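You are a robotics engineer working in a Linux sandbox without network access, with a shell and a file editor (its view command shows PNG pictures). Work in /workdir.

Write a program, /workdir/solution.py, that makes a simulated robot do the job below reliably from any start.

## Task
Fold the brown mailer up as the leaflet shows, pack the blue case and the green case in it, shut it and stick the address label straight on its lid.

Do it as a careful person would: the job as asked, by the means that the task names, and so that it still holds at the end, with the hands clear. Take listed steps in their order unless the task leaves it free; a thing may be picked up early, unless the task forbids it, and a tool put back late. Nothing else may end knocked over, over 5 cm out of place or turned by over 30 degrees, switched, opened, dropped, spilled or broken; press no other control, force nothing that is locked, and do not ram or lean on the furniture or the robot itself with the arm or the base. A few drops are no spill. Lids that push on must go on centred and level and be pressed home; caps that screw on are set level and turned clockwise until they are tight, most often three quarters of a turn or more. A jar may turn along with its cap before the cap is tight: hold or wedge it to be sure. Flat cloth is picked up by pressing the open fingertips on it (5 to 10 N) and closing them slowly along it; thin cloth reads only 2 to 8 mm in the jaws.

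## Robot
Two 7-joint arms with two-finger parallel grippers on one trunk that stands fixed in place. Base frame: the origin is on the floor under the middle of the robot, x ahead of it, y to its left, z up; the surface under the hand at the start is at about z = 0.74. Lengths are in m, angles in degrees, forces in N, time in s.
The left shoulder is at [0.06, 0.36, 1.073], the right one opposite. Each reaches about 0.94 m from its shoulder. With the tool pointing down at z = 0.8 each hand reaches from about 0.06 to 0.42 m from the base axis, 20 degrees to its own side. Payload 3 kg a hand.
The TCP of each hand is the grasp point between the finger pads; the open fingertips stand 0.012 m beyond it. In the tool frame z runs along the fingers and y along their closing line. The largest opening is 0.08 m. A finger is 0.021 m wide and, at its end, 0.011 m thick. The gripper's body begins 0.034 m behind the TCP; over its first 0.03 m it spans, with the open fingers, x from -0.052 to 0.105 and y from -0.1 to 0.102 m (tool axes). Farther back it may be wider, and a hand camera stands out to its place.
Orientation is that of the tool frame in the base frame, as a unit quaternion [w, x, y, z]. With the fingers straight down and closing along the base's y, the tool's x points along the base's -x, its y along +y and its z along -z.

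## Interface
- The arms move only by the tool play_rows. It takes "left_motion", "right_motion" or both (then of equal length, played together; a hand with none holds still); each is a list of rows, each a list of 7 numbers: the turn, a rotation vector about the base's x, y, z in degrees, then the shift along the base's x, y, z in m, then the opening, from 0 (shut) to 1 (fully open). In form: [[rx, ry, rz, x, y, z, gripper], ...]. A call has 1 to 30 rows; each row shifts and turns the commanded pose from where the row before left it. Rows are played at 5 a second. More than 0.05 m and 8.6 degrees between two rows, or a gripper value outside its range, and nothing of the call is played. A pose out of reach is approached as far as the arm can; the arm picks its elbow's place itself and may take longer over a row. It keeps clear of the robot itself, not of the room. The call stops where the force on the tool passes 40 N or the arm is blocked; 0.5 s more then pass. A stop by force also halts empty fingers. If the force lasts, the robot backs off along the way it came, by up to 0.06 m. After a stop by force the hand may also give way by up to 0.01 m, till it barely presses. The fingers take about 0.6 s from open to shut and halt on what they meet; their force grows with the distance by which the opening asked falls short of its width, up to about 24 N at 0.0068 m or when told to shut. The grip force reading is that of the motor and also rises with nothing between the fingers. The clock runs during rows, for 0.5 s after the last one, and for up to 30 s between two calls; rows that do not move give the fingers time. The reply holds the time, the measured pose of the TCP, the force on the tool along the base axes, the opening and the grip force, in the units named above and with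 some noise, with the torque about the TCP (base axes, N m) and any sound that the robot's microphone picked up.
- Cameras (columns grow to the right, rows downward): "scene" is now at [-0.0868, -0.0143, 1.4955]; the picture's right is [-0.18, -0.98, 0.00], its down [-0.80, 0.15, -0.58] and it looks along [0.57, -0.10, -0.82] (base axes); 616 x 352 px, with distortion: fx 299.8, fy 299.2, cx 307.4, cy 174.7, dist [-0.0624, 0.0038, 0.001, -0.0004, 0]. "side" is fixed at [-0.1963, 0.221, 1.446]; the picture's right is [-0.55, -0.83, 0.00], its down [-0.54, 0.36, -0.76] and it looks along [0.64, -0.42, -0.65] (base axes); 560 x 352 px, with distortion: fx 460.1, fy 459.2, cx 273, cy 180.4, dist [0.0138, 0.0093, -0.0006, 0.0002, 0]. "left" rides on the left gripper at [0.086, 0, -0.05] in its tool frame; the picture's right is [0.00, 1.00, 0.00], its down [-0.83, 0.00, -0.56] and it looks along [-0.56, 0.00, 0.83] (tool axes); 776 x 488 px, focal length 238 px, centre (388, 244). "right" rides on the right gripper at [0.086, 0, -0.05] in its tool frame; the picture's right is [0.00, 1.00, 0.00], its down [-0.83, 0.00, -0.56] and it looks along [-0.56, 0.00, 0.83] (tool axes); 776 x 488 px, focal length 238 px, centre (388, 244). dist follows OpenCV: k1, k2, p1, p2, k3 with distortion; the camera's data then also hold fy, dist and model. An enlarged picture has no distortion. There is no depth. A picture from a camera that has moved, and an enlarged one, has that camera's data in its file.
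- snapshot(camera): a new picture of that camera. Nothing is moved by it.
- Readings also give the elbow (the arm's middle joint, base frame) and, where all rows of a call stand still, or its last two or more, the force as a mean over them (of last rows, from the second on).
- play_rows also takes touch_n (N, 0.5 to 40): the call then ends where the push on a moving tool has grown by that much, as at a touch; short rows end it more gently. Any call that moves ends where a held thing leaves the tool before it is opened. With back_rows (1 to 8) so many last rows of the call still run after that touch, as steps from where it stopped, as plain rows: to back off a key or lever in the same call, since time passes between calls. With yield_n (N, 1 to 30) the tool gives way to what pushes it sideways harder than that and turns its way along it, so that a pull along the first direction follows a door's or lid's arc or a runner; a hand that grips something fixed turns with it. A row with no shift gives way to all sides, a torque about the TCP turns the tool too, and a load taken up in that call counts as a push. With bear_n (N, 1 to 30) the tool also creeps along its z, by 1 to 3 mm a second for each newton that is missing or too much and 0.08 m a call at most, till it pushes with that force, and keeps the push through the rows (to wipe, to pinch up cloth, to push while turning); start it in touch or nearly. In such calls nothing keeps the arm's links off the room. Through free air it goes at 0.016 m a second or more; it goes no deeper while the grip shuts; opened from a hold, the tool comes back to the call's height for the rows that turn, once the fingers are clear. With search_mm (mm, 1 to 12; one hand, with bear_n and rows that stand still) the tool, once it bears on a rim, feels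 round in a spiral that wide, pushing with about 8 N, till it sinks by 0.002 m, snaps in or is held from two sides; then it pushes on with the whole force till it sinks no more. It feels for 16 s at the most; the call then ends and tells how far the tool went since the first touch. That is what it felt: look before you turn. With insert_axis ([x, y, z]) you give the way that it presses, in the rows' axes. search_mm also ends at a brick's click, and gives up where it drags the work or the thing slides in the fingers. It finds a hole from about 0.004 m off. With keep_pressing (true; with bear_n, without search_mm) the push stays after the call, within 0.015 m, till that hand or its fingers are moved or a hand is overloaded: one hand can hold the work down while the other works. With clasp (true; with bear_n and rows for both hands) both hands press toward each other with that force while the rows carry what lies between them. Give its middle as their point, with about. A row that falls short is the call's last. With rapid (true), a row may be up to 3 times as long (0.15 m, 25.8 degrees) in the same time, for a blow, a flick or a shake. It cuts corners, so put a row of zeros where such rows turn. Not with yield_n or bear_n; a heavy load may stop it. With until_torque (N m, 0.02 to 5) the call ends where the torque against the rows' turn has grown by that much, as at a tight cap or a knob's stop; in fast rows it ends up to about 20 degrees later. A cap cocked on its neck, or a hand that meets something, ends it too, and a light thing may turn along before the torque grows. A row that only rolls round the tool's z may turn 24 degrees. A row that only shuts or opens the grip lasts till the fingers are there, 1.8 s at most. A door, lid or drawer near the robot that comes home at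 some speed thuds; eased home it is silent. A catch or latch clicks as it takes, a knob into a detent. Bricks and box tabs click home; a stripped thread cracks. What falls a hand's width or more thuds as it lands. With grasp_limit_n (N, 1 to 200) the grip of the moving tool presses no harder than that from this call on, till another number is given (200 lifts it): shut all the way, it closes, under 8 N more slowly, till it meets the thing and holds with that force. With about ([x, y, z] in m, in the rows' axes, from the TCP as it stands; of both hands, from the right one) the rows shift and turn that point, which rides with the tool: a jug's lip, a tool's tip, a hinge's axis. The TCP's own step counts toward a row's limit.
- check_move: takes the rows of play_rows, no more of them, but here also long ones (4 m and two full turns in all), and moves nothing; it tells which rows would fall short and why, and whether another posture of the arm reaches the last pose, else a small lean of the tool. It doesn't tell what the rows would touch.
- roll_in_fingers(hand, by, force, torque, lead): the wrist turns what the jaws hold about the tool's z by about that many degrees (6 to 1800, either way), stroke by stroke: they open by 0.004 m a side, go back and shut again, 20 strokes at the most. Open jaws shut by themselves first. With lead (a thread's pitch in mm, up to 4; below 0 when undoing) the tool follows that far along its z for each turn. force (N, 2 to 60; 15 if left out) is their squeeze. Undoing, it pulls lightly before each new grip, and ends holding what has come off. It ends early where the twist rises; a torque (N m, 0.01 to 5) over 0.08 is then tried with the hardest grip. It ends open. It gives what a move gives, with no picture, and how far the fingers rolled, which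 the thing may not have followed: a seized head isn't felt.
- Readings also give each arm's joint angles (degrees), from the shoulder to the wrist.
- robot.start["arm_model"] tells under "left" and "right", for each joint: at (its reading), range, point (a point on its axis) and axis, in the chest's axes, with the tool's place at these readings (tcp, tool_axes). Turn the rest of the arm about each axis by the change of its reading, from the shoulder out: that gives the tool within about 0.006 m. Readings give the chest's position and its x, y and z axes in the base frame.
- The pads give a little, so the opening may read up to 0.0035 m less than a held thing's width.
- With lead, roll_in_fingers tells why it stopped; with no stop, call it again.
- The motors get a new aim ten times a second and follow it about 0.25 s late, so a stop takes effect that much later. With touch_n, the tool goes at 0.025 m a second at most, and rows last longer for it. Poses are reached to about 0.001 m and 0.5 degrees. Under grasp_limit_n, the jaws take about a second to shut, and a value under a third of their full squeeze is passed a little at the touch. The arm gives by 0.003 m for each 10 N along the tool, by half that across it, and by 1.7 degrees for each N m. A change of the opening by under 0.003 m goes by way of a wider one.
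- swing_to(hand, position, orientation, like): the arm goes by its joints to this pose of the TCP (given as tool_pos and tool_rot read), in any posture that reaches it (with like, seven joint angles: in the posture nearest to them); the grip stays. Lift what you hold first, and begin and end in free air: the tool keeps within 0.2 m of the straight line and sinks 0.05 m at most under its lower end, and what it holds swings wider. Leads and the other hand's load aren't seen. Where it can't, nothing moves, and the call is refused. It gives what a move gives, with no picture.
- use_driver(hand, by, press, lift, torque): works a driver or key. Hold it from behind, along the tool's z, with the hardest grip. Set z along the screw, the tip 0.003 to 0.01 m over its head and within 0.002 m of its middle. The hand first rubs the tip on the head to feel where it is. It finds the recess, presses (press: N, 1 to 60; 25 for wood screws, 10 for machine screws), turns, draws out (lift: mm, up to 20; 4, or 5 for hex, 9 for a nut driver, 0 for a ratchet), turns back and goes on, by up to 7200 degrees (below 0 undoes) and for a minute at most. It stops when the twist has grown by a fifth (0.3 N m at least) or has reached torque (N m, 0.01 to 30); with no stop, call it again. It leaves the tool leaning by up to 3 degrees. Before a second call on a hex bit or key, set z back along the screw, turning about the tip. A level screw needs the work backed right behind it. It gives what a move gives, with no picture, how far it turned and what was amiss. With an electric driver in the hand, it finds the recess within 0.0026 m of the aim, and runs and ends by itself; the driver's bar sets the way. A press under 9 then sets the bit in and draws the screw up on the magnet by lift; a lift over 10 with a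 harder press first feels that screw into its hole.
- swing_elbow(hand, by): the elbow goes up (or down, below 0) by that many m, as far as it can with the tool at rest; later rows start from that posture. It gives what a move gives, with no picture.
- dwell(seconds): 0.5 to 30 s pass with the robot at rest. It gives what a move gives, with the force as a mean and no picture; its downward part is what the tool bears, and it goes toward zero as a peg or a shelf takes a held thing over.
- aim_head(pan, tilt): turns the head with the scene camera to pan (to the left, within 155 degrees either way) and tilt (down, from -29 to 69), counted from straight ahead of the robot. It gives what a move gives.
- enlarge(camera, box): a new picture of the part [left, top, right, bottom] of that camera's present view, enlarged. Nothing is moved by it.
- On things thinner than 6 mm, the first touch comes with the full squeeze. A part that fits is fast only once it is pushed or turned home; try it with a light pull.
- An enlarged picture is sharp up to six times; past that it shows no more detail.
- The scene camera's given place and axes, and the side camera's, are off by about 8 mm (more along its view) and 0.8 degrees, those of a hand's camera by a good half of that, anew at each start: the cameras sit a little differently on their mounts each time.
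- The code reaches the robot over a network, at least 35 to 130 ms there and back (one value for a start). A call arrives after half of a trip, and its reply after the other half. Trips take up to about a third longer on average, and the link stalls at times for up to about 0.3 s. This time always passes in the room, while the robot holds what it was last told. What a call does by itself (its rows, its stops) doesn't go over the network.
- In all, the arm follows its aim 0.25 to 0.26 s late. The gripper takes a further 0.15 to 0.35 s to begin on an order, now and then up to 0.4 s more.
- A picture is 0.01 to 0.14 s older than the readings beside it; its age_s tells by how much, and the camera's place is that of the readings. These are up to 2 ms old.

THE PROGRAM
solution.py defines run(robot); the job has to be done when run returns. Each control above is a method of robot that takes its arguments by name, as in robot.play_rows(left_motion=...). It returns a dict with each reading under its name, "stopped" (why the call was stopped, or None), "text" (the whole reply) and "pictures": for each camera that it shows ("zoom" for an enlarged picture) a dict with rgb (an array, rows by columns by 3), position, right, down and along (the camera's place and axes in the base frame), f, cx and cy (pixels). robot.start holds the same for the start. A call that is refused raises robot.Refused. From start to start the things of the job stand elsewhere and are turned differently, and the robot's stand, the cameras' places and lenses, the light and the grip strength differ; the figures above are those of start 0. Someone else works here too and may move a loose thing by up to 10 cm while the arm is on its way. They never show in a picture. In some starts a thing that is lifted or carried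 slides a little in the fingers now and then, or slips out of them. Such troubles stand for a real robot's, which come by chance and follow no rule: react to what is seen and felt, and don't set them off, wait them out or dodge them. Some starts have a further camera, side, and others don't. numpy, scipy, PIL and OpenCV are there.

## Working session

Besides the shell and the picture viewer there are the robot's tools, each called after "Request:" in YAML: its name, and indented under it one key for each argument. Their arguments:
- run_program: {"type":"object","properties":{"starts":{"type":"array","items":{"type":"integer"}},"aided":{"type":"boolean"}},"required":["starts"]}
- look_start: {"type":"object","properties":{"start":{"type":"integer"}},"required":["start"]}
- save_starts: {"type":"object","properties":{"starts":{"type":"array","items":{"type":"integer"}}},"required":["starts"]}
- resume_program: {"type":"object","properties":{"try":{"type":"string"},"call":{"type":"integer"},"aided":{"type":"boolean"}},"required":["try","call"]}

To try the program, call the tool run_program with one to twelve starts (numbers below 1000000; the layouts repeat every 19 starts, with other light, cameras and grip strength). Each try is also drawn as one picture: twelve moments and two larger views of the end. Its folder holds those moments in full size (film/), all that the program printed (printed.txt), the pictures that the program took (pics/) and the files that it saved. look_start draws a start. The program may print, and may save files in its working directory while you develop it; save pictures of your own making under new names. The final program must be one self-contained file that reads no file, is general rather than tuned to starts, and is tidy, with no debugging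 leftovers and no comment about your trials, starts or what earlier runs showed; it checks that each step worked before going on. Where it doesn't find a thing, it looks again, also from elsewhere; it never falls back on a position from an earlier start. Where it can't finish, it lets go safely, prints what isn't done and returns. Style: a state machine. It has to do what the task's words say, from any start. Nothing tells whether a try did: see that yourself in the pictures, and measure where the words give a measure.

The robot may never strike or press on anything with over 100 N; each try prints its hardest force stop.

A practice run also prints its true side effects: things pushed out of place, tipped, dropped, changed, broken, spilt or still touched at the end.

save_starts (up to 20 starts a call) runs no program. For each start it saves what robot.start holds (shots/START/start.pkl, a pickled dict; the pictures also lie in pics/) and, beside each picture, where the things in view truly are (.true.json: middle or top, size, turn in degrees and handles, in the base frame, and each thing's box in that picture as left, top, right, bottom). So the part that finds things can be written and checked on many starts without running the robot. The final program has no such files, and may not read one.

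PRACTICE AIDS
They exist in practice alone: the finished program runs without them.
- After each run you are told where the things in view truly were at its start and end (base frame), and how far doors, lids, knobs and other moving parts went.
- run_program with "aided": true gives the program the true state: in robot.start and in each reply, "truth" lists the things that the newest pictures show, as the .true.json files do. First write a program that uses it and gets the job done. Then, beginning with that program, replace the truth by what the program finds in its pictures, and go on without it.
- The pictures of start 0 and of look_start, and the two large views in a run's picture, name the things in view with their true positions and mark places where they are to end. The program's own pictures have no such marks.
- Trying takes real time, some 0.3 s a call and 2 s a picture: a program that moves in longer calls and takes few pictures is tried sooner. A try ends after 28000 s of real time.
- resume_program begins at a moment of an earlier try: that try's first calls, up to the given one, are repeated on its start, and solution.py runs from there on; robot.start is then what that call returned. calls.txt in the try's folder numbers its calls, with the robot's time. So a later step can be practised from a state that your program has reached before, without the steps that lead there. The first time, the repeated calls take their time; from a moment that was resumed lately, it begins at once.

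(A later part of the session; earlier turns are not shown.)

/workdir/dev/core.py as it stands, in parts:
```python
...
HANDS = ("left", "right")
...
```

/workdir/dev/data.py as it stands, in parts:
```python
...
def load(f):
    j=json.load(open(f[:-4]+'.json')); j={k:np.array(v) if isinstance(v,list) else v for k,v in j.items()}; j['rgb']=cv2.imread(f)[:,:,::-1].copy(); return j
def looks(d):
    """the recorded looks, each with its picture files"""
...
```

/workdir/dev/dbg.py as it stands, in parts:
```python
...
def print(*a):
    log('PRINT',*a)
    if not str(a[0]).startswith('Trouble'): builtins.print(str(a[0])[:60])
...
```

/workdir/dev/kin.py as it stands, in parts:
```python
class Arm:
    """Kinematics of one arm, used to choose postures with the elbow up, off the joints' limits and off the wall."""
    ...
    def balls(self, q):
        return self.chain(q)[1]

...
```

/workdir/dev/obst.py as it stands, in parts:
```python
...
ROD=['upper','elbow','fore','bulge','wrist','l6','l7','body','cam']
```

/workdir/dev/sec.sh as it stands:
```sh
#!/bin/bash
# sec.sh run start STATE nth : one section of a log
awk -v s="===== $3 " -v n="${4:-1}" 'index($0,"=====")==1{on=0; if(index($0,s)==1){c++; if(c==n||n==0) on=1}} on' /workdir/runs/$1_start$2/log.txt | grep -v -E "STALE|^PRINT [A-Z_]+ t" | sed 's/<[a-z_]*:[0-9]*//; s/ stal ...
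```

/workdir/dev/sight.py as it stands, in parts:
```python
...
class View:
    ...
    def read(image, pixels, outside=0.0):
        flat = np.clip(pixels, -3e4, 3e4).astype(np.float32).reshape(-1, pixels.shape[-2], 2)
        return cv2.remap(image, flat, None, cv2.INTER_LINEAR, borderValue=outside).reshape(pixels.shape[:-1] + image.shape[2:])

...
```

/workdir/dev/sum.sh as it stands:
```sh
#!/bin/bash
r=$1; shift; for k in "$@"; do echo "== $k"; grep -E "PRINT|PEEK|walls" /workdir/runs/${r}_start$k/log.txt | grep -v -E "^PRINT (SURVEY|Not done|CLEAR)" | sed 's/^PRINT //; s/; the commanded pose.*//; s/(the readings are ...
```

```bash
cd /workdir/dev; mkdir -p /workdir/data/068; cp -r /workdir/runs/068_start* /workdir/data/068/ ; for k in 4 19 22 32 26 33 24 35 20; do echo "== $k"; awk '/^=====/{on=($2=="SHUT"||$2=="HOME"||$2=="LABEL"||$2=="PRESS"); if(on) printf "\n%s: ",$2} on&&/PEEK/{s=$0; sub(/.*PEEK #[0-9]* /,"",s); sub(/ ?at .*/,"",s); gsub(/=/,"",s); printf "%s | ", s} on&&/TRUE/&&!/PRINT/{s=$0; sub(/.*TRUE/,"T",s); printf "(%s) ", s} on&&/Trouble/{printf "%s", substr($0,1,100)}' /workdir/runs/068_start$k/log.txt | cut -c1-520; done
```

```text
== 4

SHUT: tuck45.4 lid-10.8 bw84.3 | tuck65.6 lid23.1 bw84.6 | tuck103.9 lid22.6 bw86.0 | tuck116.1 lid24.7 bw86.2 | llw101.3 lid72.7 tuck114.1 rlw95.3 fw84.8 | llw101.3 lid74.8 tuck98.2 fw84.8 rlw95.3 | lid84.7 llw101.3 tuck93.1 fw84.8 rlw95.3 | lid92.8 llw101.3 tuck86.4 fw84.8 rlw95.3 | llw101.3 lid92.8 tuck86.5 fw84.8 bw90.2 | 
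HOME: lid92.5 tuck86.8 fw84.8 | lid92.3 tuck86.9 fw84.8 | lid94.3 tuck84.8 fw84.8 | lid94.3 tuck84.8 fw84.8 bw88.7 | (T lid:94.3) 
LABEL: (T lid:94.2) (T lid:94.2) 
PRESS: 
== 19

SHUT: tuck44.8 lid-8.7 bw84.4 | tuck68.6 lid18.4 | tuck108.8 lid17.3 bw88.6 | tuck116.1 lid22.0 bw87.2 | lid73.5 llw101.1 tuck109.9 rlw95.6 fw85.5 | llw101.1 lid73.1 tuck100.2 fw85.1 rlw95.6 | lid83.9 llw101.1 tuck94.2 fw85.1 rlw95.6 | lid91.7 llw101.1 tuck87.8 fw85.1 rlw95.6 | llw101.1 lid91.6 tuck87.8 fw85.1 bw91.3 | 
HOME: lid91.4 tuck88.0 fw85.1 | lid91.3 tuck88.1 fw85.1 | lid93.9 tuck85.2 fw85.1 | lid93.9 tuck85.3 fw85.1 bw89.1 | (T lid:93.8) 
LABEL: (T lid:93.8 rbe:89.3) (T lid:93.8 rbe:89.3) 
PRESS: 
== 22

SHUT: tuck46.4 lid-10.3 bw84.3 | tuck65.9 lid21.7 bw84.5 | tuck109.7 lid13.0 bw86.2 | tuck116.1 lid17.5 bw87.9 | lid75.1 llw100.9 tuck104.3 fw84.8 rlw93.2 | lid72.5 llw100.9 tuck100.2 fw84.7 rlw93.2 | lid81.9 llw100.9 tuck95.4 fw84.7 rlw93.2 | lid91.7 llw100.9 tuck87.7 fw84.7 rlw93.2 | llw100.9 lid91.6 tuck87.8 fw84.7 bw91.3 | (T lid:91.6) 
HOME: (T lid:91.4) lid91.4 tuck88.0 fw84.7 | lid91.3 tuck88.1 fw84.7 | lid92.3 tuck87.0 fw84.7 | lid92.3 tuck87.0 fw84.7 bw90.7 | 
LABEL: (T e[-2.2 -0.5  0.5]) (T e[-2.4 -0.8  0.3] rbe:89.4) 
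PRESS: 
== 32

SHUT: tuck41.3 lid-2.6 bw84.2 | tuck64.3 lid21.3 | tuck107.0 lid16.5 bw86.9 | tuck116.1 lid18.9 bw88.8 | lid63.1 tuck116.1 llw101.2 rlw94.2 fw84.8 | lid76.0 llw101.2 tuck98.4 fw84.8 rlw94.2 | lid83.9 llw101.2 tuck94.0 fw84.8 rlw94.2 | lid92.3 llw101.2 tuck87.0 fw84.8 rlw94.2 | llw101.2 lid92.3 tuck87.0 fw84.8 bw90.7 | 
HOME: (T e[-0.6 -1.6  0.3] rwt:93.8) lid92.2 tuck87.2 fw84.8 | lid92.2 tuck87.2 fw84.8 | lid93.0 tuck86.3 fw84.8 | lid93.0 tuck86.3 fw84.8 | (T rwt:93.7) 
LABEL: (T rwt:93.7) (T rwt:93.7) (T rwt:91.6 lid:96.9 () [ 544.9 -117.5] -87.6 err [0.9 0.5] 0.4 z62 tilt1) 
PRESS: (T rwt:91.5 lid:95.0 () [ 544.8 -117.5] -87.8 err [0.8 0.5] 0.2 z63 tilt2) 
== 26

SHUT: tuck38.3 lid1.2 bw83.9 | tuck65.2 lid14.1 | tuck112.2 lid9.2 bw91.3 | tuck116.1 lid15.3 bw89.1 | lid67.3 tuck116.1 llw101.1 rlw94.5 fw84.9 | lid73.2 llw101.1 tuck99.7 fw84.3 rlw94.5 | lid82.3 llw101.1 tuck95.1 fw84.3 rlw94.5 | lid91.7 llw101.1 tuck87.7 fw84.3 rlw94.5 | llw101.1 lid91.6 tuck87.8 fw84.3 bw91.3 | 
HOME: (T lid:91.4) lid91.4 tuck88.0 fw84.3 | lid91.3 tuck88.1 fw84.2 | lid92.6 tuck86.7 fw84.2 | lid92.6 tuck86.7 fw84.2 | 
LABEL: (T e[-1.2 -2.4 -0.7]) (T e[-2.1 -2.2 -0.6]) 
PRESS: 
== 33

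SHUT: (T lfe:89.3) tuck40.9 lid-2.3 bw84.3 | tuck67.9 lid17.6 | tuck109.9 lid15.8 bw90.6 | tuck123.9 lid17.0 bw91.1 | lid63.8 tuck122.4 llw93.1 rlw93.9 fw84.6 | lid71.7 llw93.1 tuck100.5 fw84.6 rlw93.9 | lid81.0 llw93.1 tuck96.0 fw84.6 rlw93.9 | lid89.9 llw93.0 tuck89.3 fw84.6 rlw93.9 | llw93.0 lid89.9 tuck89.3 fw84.6 bw91.3 | (T lfe:89.3) 
HOME: (T lfe:89.3) lid89.7 tuck89.5 fw84.7 | lid89.7 tuck89.5 fw84.7 | lid91.3 tuck87.9 fw84.7 | lid91.3 tuck87.9 fw84.7 | (T lfe:89.4) 
LABEL: (T rfe:89.3) (T rfe:89.3) (T rfe:89.3 () [ 497.7 -127.7] -91.0 err [ 1.7 -0.7] -0.0 z69 tilt9) 
PRESS: (T rfe:89.3 () [ 498.7 -128. ] -90.3 err [ 1.7 -0. ] 0.7 z68 tilt8) 
== 24

SHUT: tuck40.7 lid-1.4 bw84.1 | tuck64.4 lid20.1 | tuck107.0 lid19.1 bw87.2 | tuck120.8 lid20.5 bw88.3 | lid64.2 tuck121.1 llw94.1 rlw94.6 fw84.7 | lid70.9 llw94.1 tuck100.7 fw84.7 rlw94.6 | lid82.1 llw94.1 tuck95.3 fw84.7 rlw94.6 | lid90.1 llw94.1 tuck89.2 fw84.7 rlw94.6 | llw94.1 lid90.0 tuck89.2 fw84.7 bw91.3 | (T lid:90.0) 
HOME: (T lid:89.7) lid89.7 tuck89.6 fw84.7 | lid89.5 tuck89.7 fw84.7 | lid93.0 tuck86.2 fw84.7 | lid91.6 tuck87.5 fw84.7 | 
LABEL: (T e[-1.2 -1.8  0.5]) 
PRESS: 
== 35

SHUT: (T lfe:89.3) tuck40.5 lid-1.5 bw84.1 | tuck69.6 lid14.8 | tuck110.9 lid14.1 bw91.3 | tuck123.2 lid13.8 bw91.3 | lid65.4 tuck117.7 llw93.0 rlw94.6 fw84.8 | lid73.4 llw93.0 tuck99.9 fw84.8 rlw94.6 | lid82.1 llw93.0 tuck95.4 fw84.8 rlw94.6 | lid90.7 llw93.0 tuck88.6 fw84.8 rlw94.6 | llw93.0 lid90.7 tuck88.7 fw84.8 bw91.3 | (T lfe:89.4) 
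HOME: (T lfe:89.4 lid:90.3) lid90.3 tuck89.0 fw84.8 | lid90.2 tuck89.1 fw84.8 | lid92.6 tuck86.7 fw84.8 | lid92.5 tuck86.8 fw84.8 | (T lfe:89.3) 
LABEL: (T e[ 0.  -1.8 -0.1] rfe:89.3) (T rfe:89.3) (T rfe:89.3 () [514.5 -76.5] -83.6 err [3.5 0.5] 1.4 z67 tilt7) 
PRESS: (T rfe:89.3 () [518.1 -76.7] -82.7 err [6.1 0.3] 2.3 z67 tilt7) 
== 20

SHUT: tuck42.4 lid-11.8 bw84.6 | tuck58.4 lid22.2 bw84.7 | tuck104.5 lid23.5 bw84.8 | tuck119.3 lid24.6 bw84.8 | llw92.8 lid61.6 tuck121.6 rlw89.7 fw84.8 | llw92.8 lid63.5 tuck121.2 rlw89.7 fw84.8 | llw92.7 lid70.5 tuck101.0 fw84.9 rlw89.7 | lid82.8 llw92.7 tuck94.9 fw84.8 rlw89.7 | llw92.7 lid89.8 tuck89.4 fw84.9 rlw89.7 | llw92.7 lid89.8 tuck89.5 bw91.3 fw84.9 | (T lid:89.8) 
HOME: (T lid:89.5) lid89.4 tuck89.8 fw84.9 | lid89.3 tuck89.9 fw84.9 | lid92.6 tuck86.7 fw84.9 | lid92.5 tuck86.8 bw90.4 fw84.9 | 
LABEL: (T lid:92.5) (T e[-1.7 -0.5  0. ]) 
PRESS: 
```

```bash
cd /workdir/dev; cat > /tmp/q.py <<'EOF'
import pickle,sys
for k in (4,19,22,32,26,33,24,35,20):
    L=pickle.load(open(f'/workdir/runs/068_start{k}/looks.pkl','rb'))['looks']; print('==',k,end=' ')
    for i,l in enumerate(L):
        if l['state'] in('HOME','LABEL','PRESS'):
            N={t['name'][13:]:t for t in l['truth'] if t['name'].startswith('brown mailer')}
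            f=lambda n,s:('%s%.0f '%(s,N[n]['now']) if n in N else '')
            print('[%d %s t%.0f %s]'%(i,l['state'][0]+l['kind'][5:8],l['reply']['clock'],f('lid','l')+f('back wall','b')+f('tuck flap','t')+f('front wall','f')+('z%.1f'%(N['lid']['centre'][2]*1000-740) if 'lid' in N else '')+(' wz%.1f'%(N['right lid wing']['centre'][2]*1000-740) if 'right lid wing' in N else '')),end=' ')
    print()
EOF
python /tmp/q.py; ./sec.sh 068 33 LABEL 0 130 | tail -22; ./sec.sh 068 33 PRESS 0 130 | head -12
```

```text
== 4 [99 H_ma t1040 l92 t87 f85 z57.0 wz37.0] [100 H_ma t1050 l94 b89 t85 f85 z57.0] [101 Llab t1057 l94 b89 t85 f85 z57.0 wz37.0] [102 Llab t1074  wz37.0] [103 Llab t1077  wz37.0] [104 L_ma t1096 l94 b89 t85 f85 z57.0 wz37.0] [105 L_ma t1097 l94 b89 t85 f85 z57.0 wz37.0] [106 Lstu t1127 ] [107 Pstu t1179 ] 
== 19 [89 H_ma t993 l91 t88 f85 z57.0 wz37.0] [90 H_ma t1003 l94 b89 t85 f85 z57.0] [91 Llab t1011 l94 b89 t85 f85 z57.0 wz37.0] [92 Llab t1028 ] [93 Llab t1032 ] [94 L_ma t1051 l94 b89 t85 f85 z57.0 wz37.0] [95 L_ma t1053 l94 b89 t85 f85 z57.0 wz37.0] [96 Lstu t1084 ] [97 Pstu t1140 ] 
== 22 [97 H_ma t1055 l91 t88 f85 z57.0 wz37.0] [98 H_ma t1065 l92 b91 t87 f85 z57.0] [99 Llab t1072 l92 b91 t87 f85 z57.0 wz36.0] [100 Llab t1090 ] [101 Llab t1093 ] [102 L_ma t1111 l92 b91 t87 f85 z57.0 wz36.0] [103 L_ma t1113 l92 b91 t87 f85 z57.0 wz36.0] [104 Lstu t1142 ] [105 Pstu t1194 ] 
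== 32 [93 H_ma t967 l92 t87 f85 z57.0 wz37.0] [94 H_ma t977 l93 t86 f85 z57.0 wz36.0] [95 Llab t984 l93 b90 t86 f85 z57.0 wz37.0] [96 Llab t999  wz37.0] [97 Llab t1003  wz37.0] [98 L_ma t1021 l93 b90 t86 f85 z57.0 wz37.0] [99 L_ma t1023 l93 b90 t86 f85 z57.0 wz37.0] [100 Lstu t1052 l97 z60.0 wz39.0] [101 Pstu t1103 l95 z61.0 wz40.0] 
== 26 [105 H_ma t1105 l91 t88 f84 z57.0 wz37.0] [106 H_ma t1115 l93 t87 f84 z57.0 wz37.0] [107 Llab t1122 l92 b90 t87 f84 z57.0 wz37.0] [108 Llab t1140 ] [109 Llab t1142 ] [110 L_ma t1165 l92 b90 t87 f84 z57.0 wz37.0] [111 L_ma t1167 l92 b90 t87 f84 z57.0 wz37.0] [112 Lstu t1197  wz39.0] [113 Pstu t1249  wz41.0] 
== 33 [89 H_ma t922 l90 t90 f85 z59.0 wz38.0] [90 H_ma t932 l91 t88 f85 z58.0 wz37.0] [91 Llab t939 l91 b90 t88 f85 z58.0 wz38.0] [92 Llab t955 ] [93 Llab t958 ] [94 L_ma t979 l91 b90 t88 f85 z58.0 wz38.0] [95 L_ma t980 l91 b90 t88 f85 z58.0 wz38.0] [96 Lstu t1010  wz45.0] [97 Pstu t1061  wz45.0] 
== 24 [83 H_ma t868 l90 t90 f85 z59.0 wz38.0] [84 H_ma t878 l92 t88 f85 z58.0 wz38.0] [85 Llab t885 l92 b90 t88 f85 z58.0 wz38.0] [86 Llab t903 ] [87 Llab t906 ] [88 L_ma t928 l92 b90 t88 f85 z58.0 wz38.0] [89 L_ma t930 l92 b90 t88 f85 z58.0 wz38.0] [90 Lstu t960  wz44.0] [91 Pstu t1013  wz44.0] 
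== 35 [83 H_ma t901 l90 t89 f85 z58.0 wz38.0] [84 H_ma t911 l92 t87 f85 z57.0 wz37.0] [85 Llab t918 l92 b90 t87 f85 z57.0 wz37.0] [86 Llab t937  wz37.0] [87 Llab t940  wz37.0] [88 L_ma t962 l92 b90 t87 f85 z57.0 wz37.0] [89 L_ma t964 l92 b90 t87 f85 z57.0 wz37.0] [90 Lstu t994  wz44.0] [91 Pstu t1047  wz44.0] 
== 20 [91 H_ma t954 l90 t90 f85 z59.0 wz38.0] [92 H_ma t964 l92 b90 t87 f85 z57.0] [93 Llab t971 l92 b90 t87 f85 z57.0 wz36.0] [94 Llab t982  wz36.0] [95 Llab t986  wz36.0] [96 L_ma t1012 l92 b90 t87 f85 z57.0 wz36.0] [97 L_ma t1013 l92 b90 t87 f85 z57.0 wz36.0] [98 Lstu t1043  wz43.0] [99 Pstu t1095  wz43.0] 
739 swing_to ['swing:237', 'lay_label:1557'] REFUSED it found no way there; nothing moved
740 t977 swing:237 R p[-122 5 187.2] F[1 1 0] w0.5 q[119  40 -70 135  43  16 109]
741 t979 swing:238 R p[22 2 188.6] F[0 0 0] w0.5
   look 94 #744 m0.97 cpu0.2 @486 -110 -89.7 fw=85 bw=90 lid=87 tuck=87 lfe=95 lbe=91 low=90 lwt=95 liw=85 llw=93 rfe=84 rbe=93 ro
745 t980 lay_label:1560 R p[20 3 136.8] F[ 0 -1  0] w0.5
   look 95 #748 m0.94 cpu0.2 @487 -109 -90.1 fw=86 bw=91 lid=87 tuck=87 lfe=95 lbe=91 low=91 lwt=95 liw=85 llw=93 rfe=84 rbe=93 ro
749 t986 lay_label:1562 R p[19 -6 81.4] F[-1  0  0] w0.5
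750 t988 bear:995 R p[19 -5 77.4] F[0 0 2] w0.5
751 t990 bear:995 R p[19 -6 75.8] F[ 0 -2 10] w0.5
752 t992 open_to:1554 R p[19 -4 75.3] F[ 0 -2  9] w1.9
753 t994 open_to:1554 R p[18 -0 75.9] F[ 1 -3  8] w9.2
754 t995 open_to:1554 R p[18 -3 76.2] F[ 2 -3 12] w15.8
755 t996 open_to:1554 R p[20 -6 78.2] F[ 0  0 10] w21.9
756 t997 open_to:1554 R p[18 -8 79.3] F[ 1 -1  9] w29.5
757 t998 open_to:1554 R p[19 -11 81.0] F[1 0 9] w38.1
758 t1000 open_to:1554 R p[20 -16 82.3] F[-1  0 10] w47.9
759 t1001 open_to:1554 R p[19 -23 83.6] F[ 2  0 10] w59.2
760 t1003 lay_label:1570 R p[17 -23 123.6] F[0 0 0] w59.8
761 t1005 rise:1018 R p[19 -25 252.1] F[0 0 0] w79.9
762 t1010 swing:237 R p[232 -57 283.1] F[ 1 -1  0] w79.9 q[ -8 -28  11 154   6  54 -47]
PRINT label on lid [16.5  8.7] 0.0
   find_stuck_label 96 #765 m0.97/0.60 cpu0.5 @489 -111 -91.1 fw=86 bw=83 lid=87 tuck=87 lfe=95 lbe=91 low=90 lwt=95 liw=85 llw=93
===== PRESS call 765
766 t1012 rise:1018 R p[230 -56 283.2] F[0 1 0] w0.2
767 t1014 swing:237 R p[6 9 251.2] F[ 0  0 -1] w0.2 q[  9  -2  20 134   1  49 -60]
768 t1016 approach:1038 R p[4 8 99.7] F[0 0 1] w0.2
769 t1018 land:1057 R p[6 8 76.2] F[0 0 2] w0.2
770 t1020 bear:995 R p[6 7 72.0] F[ 0 -1  2] w0.2
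771 t1021 bear:995 R p[5 8 69.9] F[ 2 -3 10] w0.2
772 t1023 press_label:1580 R p[5 9 96.4] F[1 0 0] w0.2
773 t1023 approach:1038 R p[28 9 96.1] F[-1  1 -1] w0.2
774 t1026 land:1057 R p[29 10 76.8] F[ 0 -1  1] w0.2
775 t1027 bear:995 R p[29 8 72.7] F[0 0 2] w0.2
776 t1029 bear:995 R p[29 9 70.4] F[ 1 -2 11] w0.2
```

View /workdir/runs/068_start33/film.png

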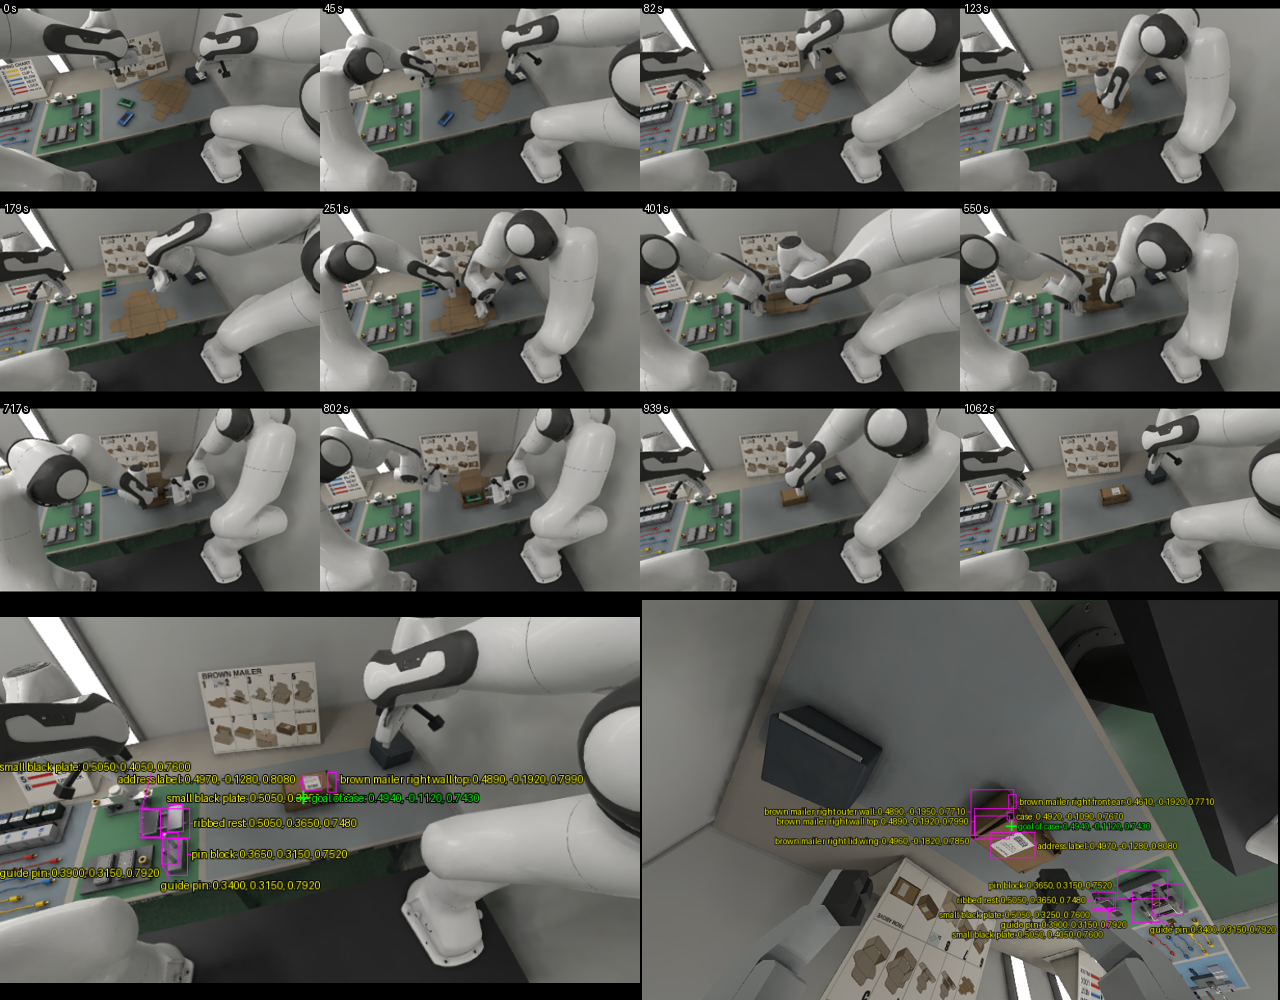

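```bash
cd /workdir/dev; for k in 4 19 22 32 26 33 24 35 20; do echo "$k $(grep -E "^   (find_stuck_label)" /workdir/runs/068_start$k/log.txt | sed -E 's/.* (fw=[0-9]+ bw=[0-9]+ lid=[0-9]+).*(err.*)/\1 \2/' | tr '\n' '|') $(awk '/^=====/{on=($2=="HOME")} on&&/^   look/' /workdir/runs/068_start$k/log.txt | sed -E 's/.* (bw=[0-9]+ lid=[0-9]+).*/\1/' | tr '\n' '|')"; done; W=140 ./sum.sh 068 28 34 | cut -c1-140 | head -30; ./sec.sh 068 28 ARRANGE 2 220 | head -30
```

```text
4 fw=85 bw=84 lid=89 err [-0.7  0.6] 0.2 z60 tilt1|fw=85 bw=84 lid=89 err [-0.6  0.3] 0.4 z60 tilt1| bw=90 lid=96|bw=89 lid=89|
19 fw=85 bw=84 lid=88 err [0.1 0.9] 0.3 z60 tilt1|fw=85 bw=84 lid=88 err [-0.9  0.2] 0.9 z60 tilt1| bw=92 lid=96|bw=90 lid=87|
22 fw=85 bw=87 lid=88 err [-0.6  0.9] -0.8 z60 tilt3|fw=85 bw=85 lid=88 err [-0.6  1. ] 0.5 z60 tilt1| bw=92 lid=98|bw=91 lid=87|
32 fw=87 bw=84 lid=88 err [0.9 0.5] 0.4 z62 tilt1|fw=87 bw=83 lid=88 err [0.8 0.5] 0.2 z63 tilt2| bw=91 lid=96|bw=90 lid=88|
26 fw=85 bw=83 lid=87 err [-0.4  0.4] -0.1 z62 tilt1|fw=85 bw=83 lid=86 err [1.  1.4] -0.1 z63 tilt3| bw=91 lid=96|bw=91 lid=89|
33 fw=86 bw=83 lid=87 err [ 1.7 -0.7] -0.0 z69 tilt9|fw=85 bw=83 lid=87 err [ 1.7 -0. ] 0.7 z68 tilt8| bw=92 lid=94|bw=91 lid=88|
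24 fw=85 bw=84 lid=86 err [3.7 0.4] 1.5 z66 tilt7|fw=85 bw=84 lid=86 err [2.4 0.3] 1.6 z67 tilt7| bw=91 lid=97|bw=90 lid=88|
35 fw=87 bw=84 lid=87 err [3.5 0.5] 1.4 z67 tilt7|fw=87 bw=84 lid=87 err [6.1 0.3] 2.3 z67 tilt7| bw=91 lid=96|bw=91 lid=88|
20 fw=85 bw=85 lid=88 err [ 1.5 -0.1] 0.2 z66 tilt6|fw=86 bw=85 lid=88 err [ 3.  -0.1] 0.8 z66 tilt6| bw=92 lid=98|bw=91 lid=88|
== 28
ARRANGE t121 #80 @437 -144 25  TRUE e[ 1.4 -1.8  0. ]
  ! the left hand was stopped: out of reach
ARRANGE t140 #99 @435 -144 25  
  ! the left hand was stopped: out of reach
ARRANGE t159 #116 @437 -144 25  
  ! the left hand was stopped: out of reach
ARRANGE t179 #135 @436 -143 25  
  ! the left hand was stopped: out of reach
ARRANGE t199 #154 @436 -143 25  
  ! the left hand was stopped: out of reach
ARRANGE t219 #173 @436 -144 25  
  ! the left hand was stopped: out of reach
== 34
ARRANGE t146 #94 @482 -116 86  
  ! the left hand was stopped: out of reach
ARRANGE t168 #113 @482 -116 86  
  ! the left hand was stopped: out of reach
ARRANGE t190 #132 @482 -115 86  
  ! the left hand was stopped: out of reach
ARRANGE t212 #151 @482 -115 86  
  ! the left hand was stopped: out of reach
ARRANGE t234 #170 @482 -116 86  
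  ! the left hand was stopped: out of reach
ARRANGE t256 #189 @481 -115 86  TRUE e[ 0.9  1.8 -0.2]
  ! the left hand was stopped: out of reach
===== ARRANGE call 86
   look 14 #89 m0.97 cpu0.4 @435 -144 25.1 
90 t131 rise:1018 R p[29 -73 333.0] F[ 0 -1  0] w0.0
91 t132 rise:1018 L p[-20 140 287.5] F[0 0 1] w0.0
92 t133 rise:1018 R p[29 -73 332.9] F[ 0 -1  0] w0.0
93 t134 swing:235 R p[26 -71 252.3] F[1 1 0] w0.0
94 swing_to ['swing:237', 'fly_over:1025'] REFUSED it found no way there; nothing moved
95 t135 swing:237 R p[-3 -135 253.0] F[1 0 0] w0.0 q[ -1 -12  14 145   4  47 -81]
96 t136 swing:238 R p[28 -70 251.6] F[0 0 0] w0.0
97 t137 rise:1018 L p[-20 140 287.5] F[ 0 -1  0] w0.0
98 t139 swing:237 L p[2 195 251.9] F[ 0 -1  0] w0.0 q[ 29 -13  19 145   6  47 -46]
99 t140 swing:238 L p[-23 142 250.5] F[0 0 1] w0.0 left hand out of reach, approached as far as the arm can: row 2 (row 2: the arm would meet the other arm; short by 0.012 m and 0.0 degrees)
PRINT Trouble drawing the blank's front wall over the bench's edge: the left hand was stopped: out of reach
100 t142 draw_off:1053 L p[-22 141 250.6] F[ 0 -1  0] w7.9
101 t143 draw_off:1053 L p[-21 142 287.8] F[0 1 0] w7.9 left hand out of reach, approached as far as the arm can: row 4 (row 4: the arm would meet the other arm; short by 0.004 m and 0.0 degrees)
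102 t144 draw_off:1053 L p[-21 142 287.9] F[0 0 0] w7.9 left hand out of reach, approached as far as the arm can: row 1 (row 1: the arm would meet the other arm; short by 0.011 m and 0.0 degrees)
103 t145 draw_off:1053 R p[27 -70 251.8] F[0 0 0] w7.9
104 t147 draw_off:1053 R p[26 -71 302.0] F[-1  0  0] w7.9
105 t148 draw_off:1053 R p[27 -71 331.3] F[0 0 0] w7.9
```

```bash
cd /workdir/dev; cat eyes.py
```

```text
CHAINS = [("front wall",), ("back wall", "lid", "tuck flap")] + [
    tuple(f"{hand} {part}" for part in parts) for hand in HANDS
    for parts in (("front ear",), ("back ear",), ("outer wall", "wall top", "inner wall"), ("lid wing",))]


def around(value, reach, step):
    return value + np.arange(-reach, reach + step / 2, step)


def site_of(state):
    return Site(vec(*state[:2] * MM, TABLE), wrap(state[2]))


class Eyes:
    """Finds the things in the pictures and keeps track of the mailer's place and folds."""

    MAT = vec(408, 800)
    MAILER = mailer_model()
    CASE = slab(*CASE_SIZE[:2], 0, CASE_SIZE[2])
    FED_LABEL, STUCK_LABEL = (slab(50, 3 * LABEL_THIRD, z, z) for z in (FEEDER_Z, RIM_Z))

    def __init__(self, robot, hands):
        self.robot, self.hands = robot, hands
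        self.cameras = Cameras()
        self.scene = None
        self.balance = {camera: np.ones(3, np.float32) for camera in Cameras.NAMES}
        self.mat = self.site = self.label = None
        self.cases = {}
        self.angles = dict.fromkeys(self.MAILER.names[1:], 0.0)
        self.bent = set()
        self.ranges = {}

    # ---- pictures

    def picture(self, camera, about, radius):
        """A hand camera's picture, or the scene camera's enlarged about a point."""
        if camera != "scene" or about is None:
            return self.robot.snapshot(camera=camera)["pictures"][camera]
        inward = self.scene.inward(about)
        half = self.scene.size / self.scene.size[0] * self.scene.f * radius / inward[2]
        middle = np.clip(self.scene.pixels(inward), 20, self.scene.size - 20)
        box = np.r_[np.maximum(middle - half, 0), np.minimum(middle + half, self.scene.size)]
        return self.robot.enlarge(camera="scene", box=box.astype(int).tolist())["pictures"]["zoom"]

    def views(self, cameras, about=None, radius=320):
        views = [View(camera, self.picture(camera, about, radius), self.cameras.errors[self.cameras.columns(camera)], robot_solids(self.hands, camera))
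                 for camera in cameras]
        for view in views:
            view.rgb *= self.balance[view.camera]
        return views

    def turn_head(self, left, down):
        """Turns the head by that much from where it looked at the start."""
        pan, tilt = self.robot.start["head pan, tilt"]
        self.robot.aim_head(pan=pan + left, tilt=min(68, tilt + down))
        self.scene, = self.views(["scene"])

    @staticmethod
    def look_for(views, colour):
        for view in views:
            red, green, blue = cv2.split(view.rgb + 4)
            if colour == "brown":
                view.look_for(red - 1.43 * blue, 0.09 * blue + 2)
                continue
            shade = np.minimum(blue - 1.5 * red, 3 * (blue - green)) if colour == "blue" else np.minimum(green - 1.57 * red, 3 * (green - blue))
            outlines, _ = cv2.findContours((shade > 0).astype(np.uint8), cv2.RETR_EXTERNAL, cv2.CHAIN_APPROX_SIMPLE)
            printed = cv2.erode(cv2.drawContours(np.zeros(shade.shape, np.uint8), outlines, -1, 1, cv2.FILLED), None) > 0
            view.look_for(np.where(printed, np.maximum(shade, 8), shade), 0.09 * red + 2)

    # ---- the work place

    def find_mat(self, view):
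        """The grey mat's front right corner, by the step to the bench's warmer colour."""
        xs, ys = np.arange(80, 1100, 4.0), np.arange(-750, 520, 4.0)
        table = block(xs, ys, [0]).reshape(len(xs), len(ys), 3)
        rgb = cv2.GaussianBlur(view.at(view.rgb, table), (0, 0), 0.6) + 4
        warmth = np.log(rgb[..., 0] / rgb[..., 2])
        deep, long = (self.MAT / 4).astype(int)
        rows, columns, step = len(xs) - deep, len(ys) - long, np.float32([[1, 0, 0, 0, -1]])
        front, back, right, left = (cv2.boxFilter(np.exp(-((cv2.filter2D(warmth, -1, kernel) - 0.17) / 0.1) ** 2), -1, size, anchor=(0, 0))
                                    for kernel, size in ((step.T, (long, 1)), (-step.T, (long, 1)), (step, (1, deep)), (-step, (1, deep))))
        score = front[:rows, :columns] + back[deep:, :columns] + right[:rows, :columns] + left[:rows, long:]
        if score.max() < 1:
            raise Lost("the mat is not in sight")
        row, column = np.unravel_index(score.argmax(), score.shape)
        self.mat = vec(xs[row], ys[column])

    def over_mat(self, step, margin):
        return [np.arange(start + margin, start + size - margin, step) for start, size in zip(self.mat, self.MAT)]

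    def take_balance(self, views):
        """Scales each camera's colours so that the mat is grey."""
        mat = block(*self.over_mat(10, 20), [0])
        for view in views:
            rgb = view.at(view.rgb, mat)[view.at(view.robot_depth, mat) > 9e3] + 1
            if len(rgb) < 100:
                raise Lost(f"the {view.camera} camera does not see the mat")
            ratios = rgb[:, 1:2] / rgb
            warmth = np.log(ratios[:, 2] / ratios[:, 0])
            gains = np.median(ratios[warmth < np.percentile(warmth, 25) + 0.1], axis=0)
            view.rgb *= gains
            self.balance[view.camera] *= gains

    def survey(self):
        """Finds the mat, the flat blank, the cases and the label."""
        views = self.views(Cameras.NAMES)
        self.scene = views[-1]
        self.find_mat(self.scene)
        self.take_balance(views)
        self.look_for(views, "brown")
        self.site = site_of(search(views, *self.over_mat(16, 30), np.arange(0, 360, 8), self.MAILER.faces[:, 1:], self.MAILER.surround)[0])
        self.fit_mailer(views)
        self.find_mat(self.scene)
        for colour in CASES:
            self.fit_case(views, colour, self.over_mat(10, -100))
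        self.fit_fed_label(views)

    # ---- the mailer

    def state(self, site, angles):
        return vec(*site.origin[:2] / MM, site.yaw, *angles.values())

    def foresee(self, goals, mishaps=()):
        """Tells to which angles creases are being bent, and where a mishap may leave them. Until `settle`, each look weighs all between."""
        for name, angle in [*goals.items(), *dict(mishaps).items()]:
            passed = (*self.ranges.get(name, ()), self.angles[name], angle)
            self.ranges[name] = min(passed), max(passed)
            self.bent.add(name)
        self.angles.update(goals)

    def foresee_move(self, about, shift, by):
        """Tells that the mailer was turned about that point and shifted."""
        origin = about + shift + turn(UP, by) @ (self.site.origin - about)
        self.site = Site(vec(*origin[:2], TABLE), wrap(self.site.yaw + by))

    def settle(self):
        self.ranges = {}

    def likeliest_folds(self, views, site):
        """Tries the foreseen creases at all angles on their way, those of the same flap together."""
        def candidates(name):
            low, high = self.ranges[name]
            return [self.angles[name], *(angle for angle in np.linspace(low, high, 1 + int(np.ceil((high - low) / 15))) if abs(angle - self.angles[name]) > 7)]

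        def support(trial):
            solids = self.MAILER.solids(self.state(site, {**angles, **trial}))
            changes = [abs(angle - self.angles[name]) for name, angle in trial.items()]
            return sum(view.support(solids) for view in views) - 2 * sum(changes) - 120 * any(changes)

        angles = dict(self.angles)
        for chain in CHAINS:
            names = [name for name in chain if name in self.ranges]
            if names:
                angles.update(max((dict(zip(names, choice)) for choice in product(*map(candidates, names))), key=support))
        return angles

    def fit_from(self, views, site):
        spread = vec(20, 20, 8, *[8 if name in self.ranges else 3 if name in self.bent else 0.4 for name in self.angles])
        for _ in range(3):
            state = self.state(site, self.likeliest_folds(views, site))
            fit = self.cameras.fit(views, self.MAILER, state, spread)
            site = site_of(fit.state)
            if not self.ranges or abs(fit.state - state)[:3].max() < 1.5:
                break
        return fit

    def fit_mailer(self, views):
        """Follows the mailer from where it was last; if that doesn't fit the pictures, seeks it farther off."""
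        fit = self.fit_from(views, self.site)
        if fit.matched < 0.7:
            x, y, yaw = self.state(self.site, {})
            surface = self.MAILER.surface(self.state(site_of(np.zeros(3)), self.angles))
            place, _ = search(views, around(x, 140, 10), around(y, 140, 10), around(yaw, 84, 6), surface)
            fit = max(fit, self.fit_from(views, site_of(place)), key=lambda fit: fit.matched)
        if fit.matched < 0.45:
            raise Lost("the mailer is not seen as it should be")
        if fit.matched > 0.88:
            self.cameras.learn(fit)
            self.cameras.correct(views)
        self.site = site_of(fit.state)
        self.angles = {name: angle if name in self.bent else 0.0 for name, angle in zip(self.angles, fit.state[3:])}

    def check_mailer(self):
        views = self.views(Cameras.NAMES, on_table(self.site.point((0, 30, 50))))
        self.look_for(views, "brown")
        self.fit_mailer(views)
        return views

    def recover_mailer(self):
        """Looks for the mailer; if it isn't seen as expected, tries other angles for all creases that were ever bent."""
        try:
            self.check_mailer()
        except Lost:
            for change in (-45, 30):
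                self.foresee({}, {name: self.angles[name] + change for name in self.bent})
            self.check_mailer()

    def slopes(self):
        return self.angles["back wall"], self.angles["back wall"] + self.angles["lid"]

    # ---- cases and label

    def fit_case(self, views, colour, region):
        self.look_for(views, colour)
        place, score = search(views, *region, np.arange(0, 180, 15), self.CASE.faces[::2, 1:], 1.15 * self.CASE.surround - UP * 10)
        fit = self.cameras.fit(views, self.CASE, place, vec(20, 20, 15), (16, 10, 6, 4, 3))
        if score * len(views) < 1 or fit.matched < 0.3:
            raise Lost(f"the {colour} case is not in sight")
        self.cases[colour] = site_of(fit.state)

    def find_case(self, colour):
        """Seeks a case near where it was last, then all over the mat."""
        last = on_table(self.cases[colour].origin)
        try:
            self.fit_case(self.views(("left", "scene"), last), colour, [around(value, 120, 10) for value in last[:2]])
        except Lost:
            self.fit_case(self.views(Cameras.NAMES), colour, self.over_mat(10, -100))
        return self.cases[colour]

    def share_in_box(self, colour):
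        """How much of a case's top shows that colour inside the box, in the camera that sees most of it."""
        views = self.check_mailer()
        self.look_for(views, colour)
        x, y, yaw = self.state(self.site, {})
        top = self.CASE.faces[:, 1:] * 0.85 + UP * (CARD + 2.4)
        return max(search([view], around(x, 16, 4), around(y, 16, 4), [yaw], top + UP * below)[1] for view in views for below in (0, CASE_SIZE[2]))

    def fit_label(self, views, model, xs, ys, yaws, around_it):
        """Finds the label as a patch that is brighter than the points around it, then its rim by a level just under its own brightness."""
        papers = []
        for view in views:
            line = 3 * view.f / np.linalg.norm(view.position - vec(xs.mean(), ys.mean(), FEEDER_Z))
            papers.append(cv2.morphologyEx(view.rgb[..., 2] + 4, cv2.MORPH_CLOSE, np.ones([2 * int(line) + 1] * 2)))
            view.evidence = np.where(view.robot_depth < 1e4, 0, np.log(papers[-1] / np.median(papers[-1])))
        place, _ = search(views, xs, ys, yaws, model.faces[:, 1:], around_it)
        for view, paper in zip(views, papers):
            level = np.percentile(view.at(paper, model.surface(place), 255), 70)
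            view.look_for(paper - 0.86 * level, 0.05 * level)
        fit = self.cameras.fit(views, model, place, vec(12, 12, 10), (10, 7, 5, 3, 3))
        if fit.matched < 0.3:
            raise Lost("the label is not in sight")
        return site_of(fit.state)

    def fit_fed_label(self, views):
        feeder = np.vstack([block((-40, -20, 0, 20, 40), (50, 65, 80), [FEEDER_Z]), self.FED_LABEL.surround])
        self.label = self.fit_label(views, self.FED_LABEL, self.over_mat(6, -60)[0], self.mat[1] + np.arange(0, 330, 6), np.arange(-160, -15, 10), feeder)

    def find_label(self):
        self.fit_fed_label(self.views(("right", "scene"), on_table(self.label.point((0, 0, FEEDER_Z))), 200))
        return self.label

    def label_place(self):
        return Site(self.site.point((LABEL_X, WALL * cos(self.angles["back wall"]), 0)), self.site.yaw)

    def find_stuck_label(self):
        views = self.check_mailer()
        x, y, yaw = self.state(self.label_place(), {})
        return self.fit_label(views, self.STUCK_LABEL, around(x, 24, 3), around(y, 40, 4), around(yaw, 20, 5), block((-36, 36), (-25, 0, 25), [RIM_Z]))
```

```bash
cd /workdir/dev; cat > /tmp/q.py <<'EOF'
import pickle,sys,re
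for f in('core.py','kin.py','shape.py','consts.py'): exec(compile(open('/workdir/dev/'+f).read(),f,'exec'))
from obst import ROD
np.set_printoptions(precision=0,suppress=True,linewidth=200)
for k in (28,34,19,22,26,32,20,33):
    P=pickle.load(open(f'/workdir/runs/068_start{k}/looks.pkl','rb')); L=P['looks']; print('==',k); n=0
    for i,l in enumerate(L):
        r=l['reply']
        if l['state']=='ARRANGE' and l['by']=='drag' and r['left_tool_pos'][2]<.9 and r['right_tool_pos'][2]<.9 or k in(28,34) and l['state']=='ARRANGE' and i in(14,15):
            A={h:Arm(h,P['model'][h],r) for h in HANDS}; B={h:A[h].balls(np.radians(r[h+'_joint angles'])) for h in HANDS}
            G=np.linalg.norm(B['left'][:,None]-B['right'],axis=2)-A['left'].radii[:,None]-A['right'].radii; a,b=np.unravel_index(G.argmin(),G.shape); n+=1
            if n<5: print(i,'gap %.0f'%(G.min()*1000),ROD[a//7],ROD[b//7],*[np.array(r[h+'_tool_pos'])*1000 for h in HANDS],*[np.array(r[h+'_joint angles']) for h in HANDS])
EOF
PYTHONPATH=. python /tmp/q.py; grep -l "would meet" /workdir/runs/068_start*/log.txt; grep -h "would meet" /workdir/runs/068_start{4,19,33,24,35,32,25,26,20,22}/log.txt | cut -c1-230 | head
```

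```text
/workdir/runs/068_start28/log.txt
/workdir/runs/068_start34/log.txtTraceback (most recent call last):
  File "/tmp/q.py", line 2, in <module>
    for f in('core.py','kin.py','shape.py','consts.py'): exec(compile(open('/workdir/dev/'+f).read(),f,'exec'))
                                                         ~~~~^^^^^^^^^^^^^^^^^^^^^^^^^^^^^^^^^^^^^^^^^^^^^^^^^^
  File "core.py", line 8, in <module>
    import cv2
ModuleNotFoundError: No module named 'cv2'
```

```bash
cd /workdir/dev; W=150 ./sum.sh 068 25 | grep -v PEEK | tail -22; for k in 4 19 33 24 35 32 26 20 22; do echo "== $k: $(W=175 ./sum.sh 068 $k | grep -B1 '^  !' | grep -v '^--' | grep -v PEEK | sed -E 's/ t[0-9]+ #[0-9]+ @[-0-9 ]+//' | tr '\n' ' ' | cut -c1-700)"; done; grep -h -c "leant" /workdir/runs/068_start*/calls.txt | tr '\n' ' '
```

```text
FRONT_WALL t386 #285 @563 14 -89 fw=81 bw=79 lfe=-14 rfe=-12 
RIGHT_EARS t417 #307 @560 13 -90 fw=85 rfe=93 rbe=55 
  ! the back ear is jammed
RIGHT_EARS t432 #317 @556 15 -91 bw=85 rfe=69 
  ! the back ear is jammed
RIGHT_EARS t460 #340 @542 17 -96 fw=81 bw=68 rfe=93 rbe=92 
  ! the right  row 19 (left hand):  40 N 
RIGHT_EARS t465 #343 @542 17 -96  
RIGHT_FLAP t510 #380 @527 40 -103 bw=83 rwt=16 riw=19 TRUE riw:3.2 rwt:29.2 rbe:4.6 rfe:98.3
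NUDGE t529 #393 @528 39 -102 bw=87 
RIGHT_WALL t594 #434 @529 39 -103 rwt=89 riw=36 TRUE riw:29.9 rbe:3.9
  ! the tab did not click home
RIGHT_WALL t661 #475 @528 39 -103 fw=85 TRUE rbe:3.8
  ! the tab did not click home
RIGHT_WALL t729 #516 @529 39 -103  TRUE rbe:3.8
  ! the tab did not click home
RIGHT_WALL t798 #557 @528 39 -103  TRUE rbe:3.7
  ! the tab did not click home
RIGHT_WALL t868 #598 @528 38 -103 riw=41 TRUE rbe:3.6
  ! the tab did not click home
RIGHT_WALL t936 #639 @529 39 -103  TRUE rbe:3.6
  ! the tab did not click home
== 4: RIGHT_EARSrfe=90 rbe=55    ! the back ear is jammed RIGHT_EARSbw=85 rfe=44    ! the back ear is jammed 
== 19: 
== 33: RIGHT_EARSrfe=55    ! the front ear is jammed RIGHT_EARSbw=73 rfe=90 rbe=55    ! the back ear is jammed 
== 24: 
== 35: 
== 32: FRONT_FLAP   ! the front wall stands at only 4 degrees 
== 26: == 26   ! the left  row 8 (left hand): the held thing left the tool   ! the left  row 2 (left hand):  40 N  FRONT_FLAPfw=19 TRUE e[1.7 0.1 0.1]   ! the front wall stands at only 19 degrees 
== 20: == 20   ! the left  row 3 (left hand): the held thing left the tool 
== 22: RIGHT_EARSrfe=12    ! the right front ear stands at only 12 degrees 
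0 0 0 0 0 0 0 0 0 0 0 0 
```

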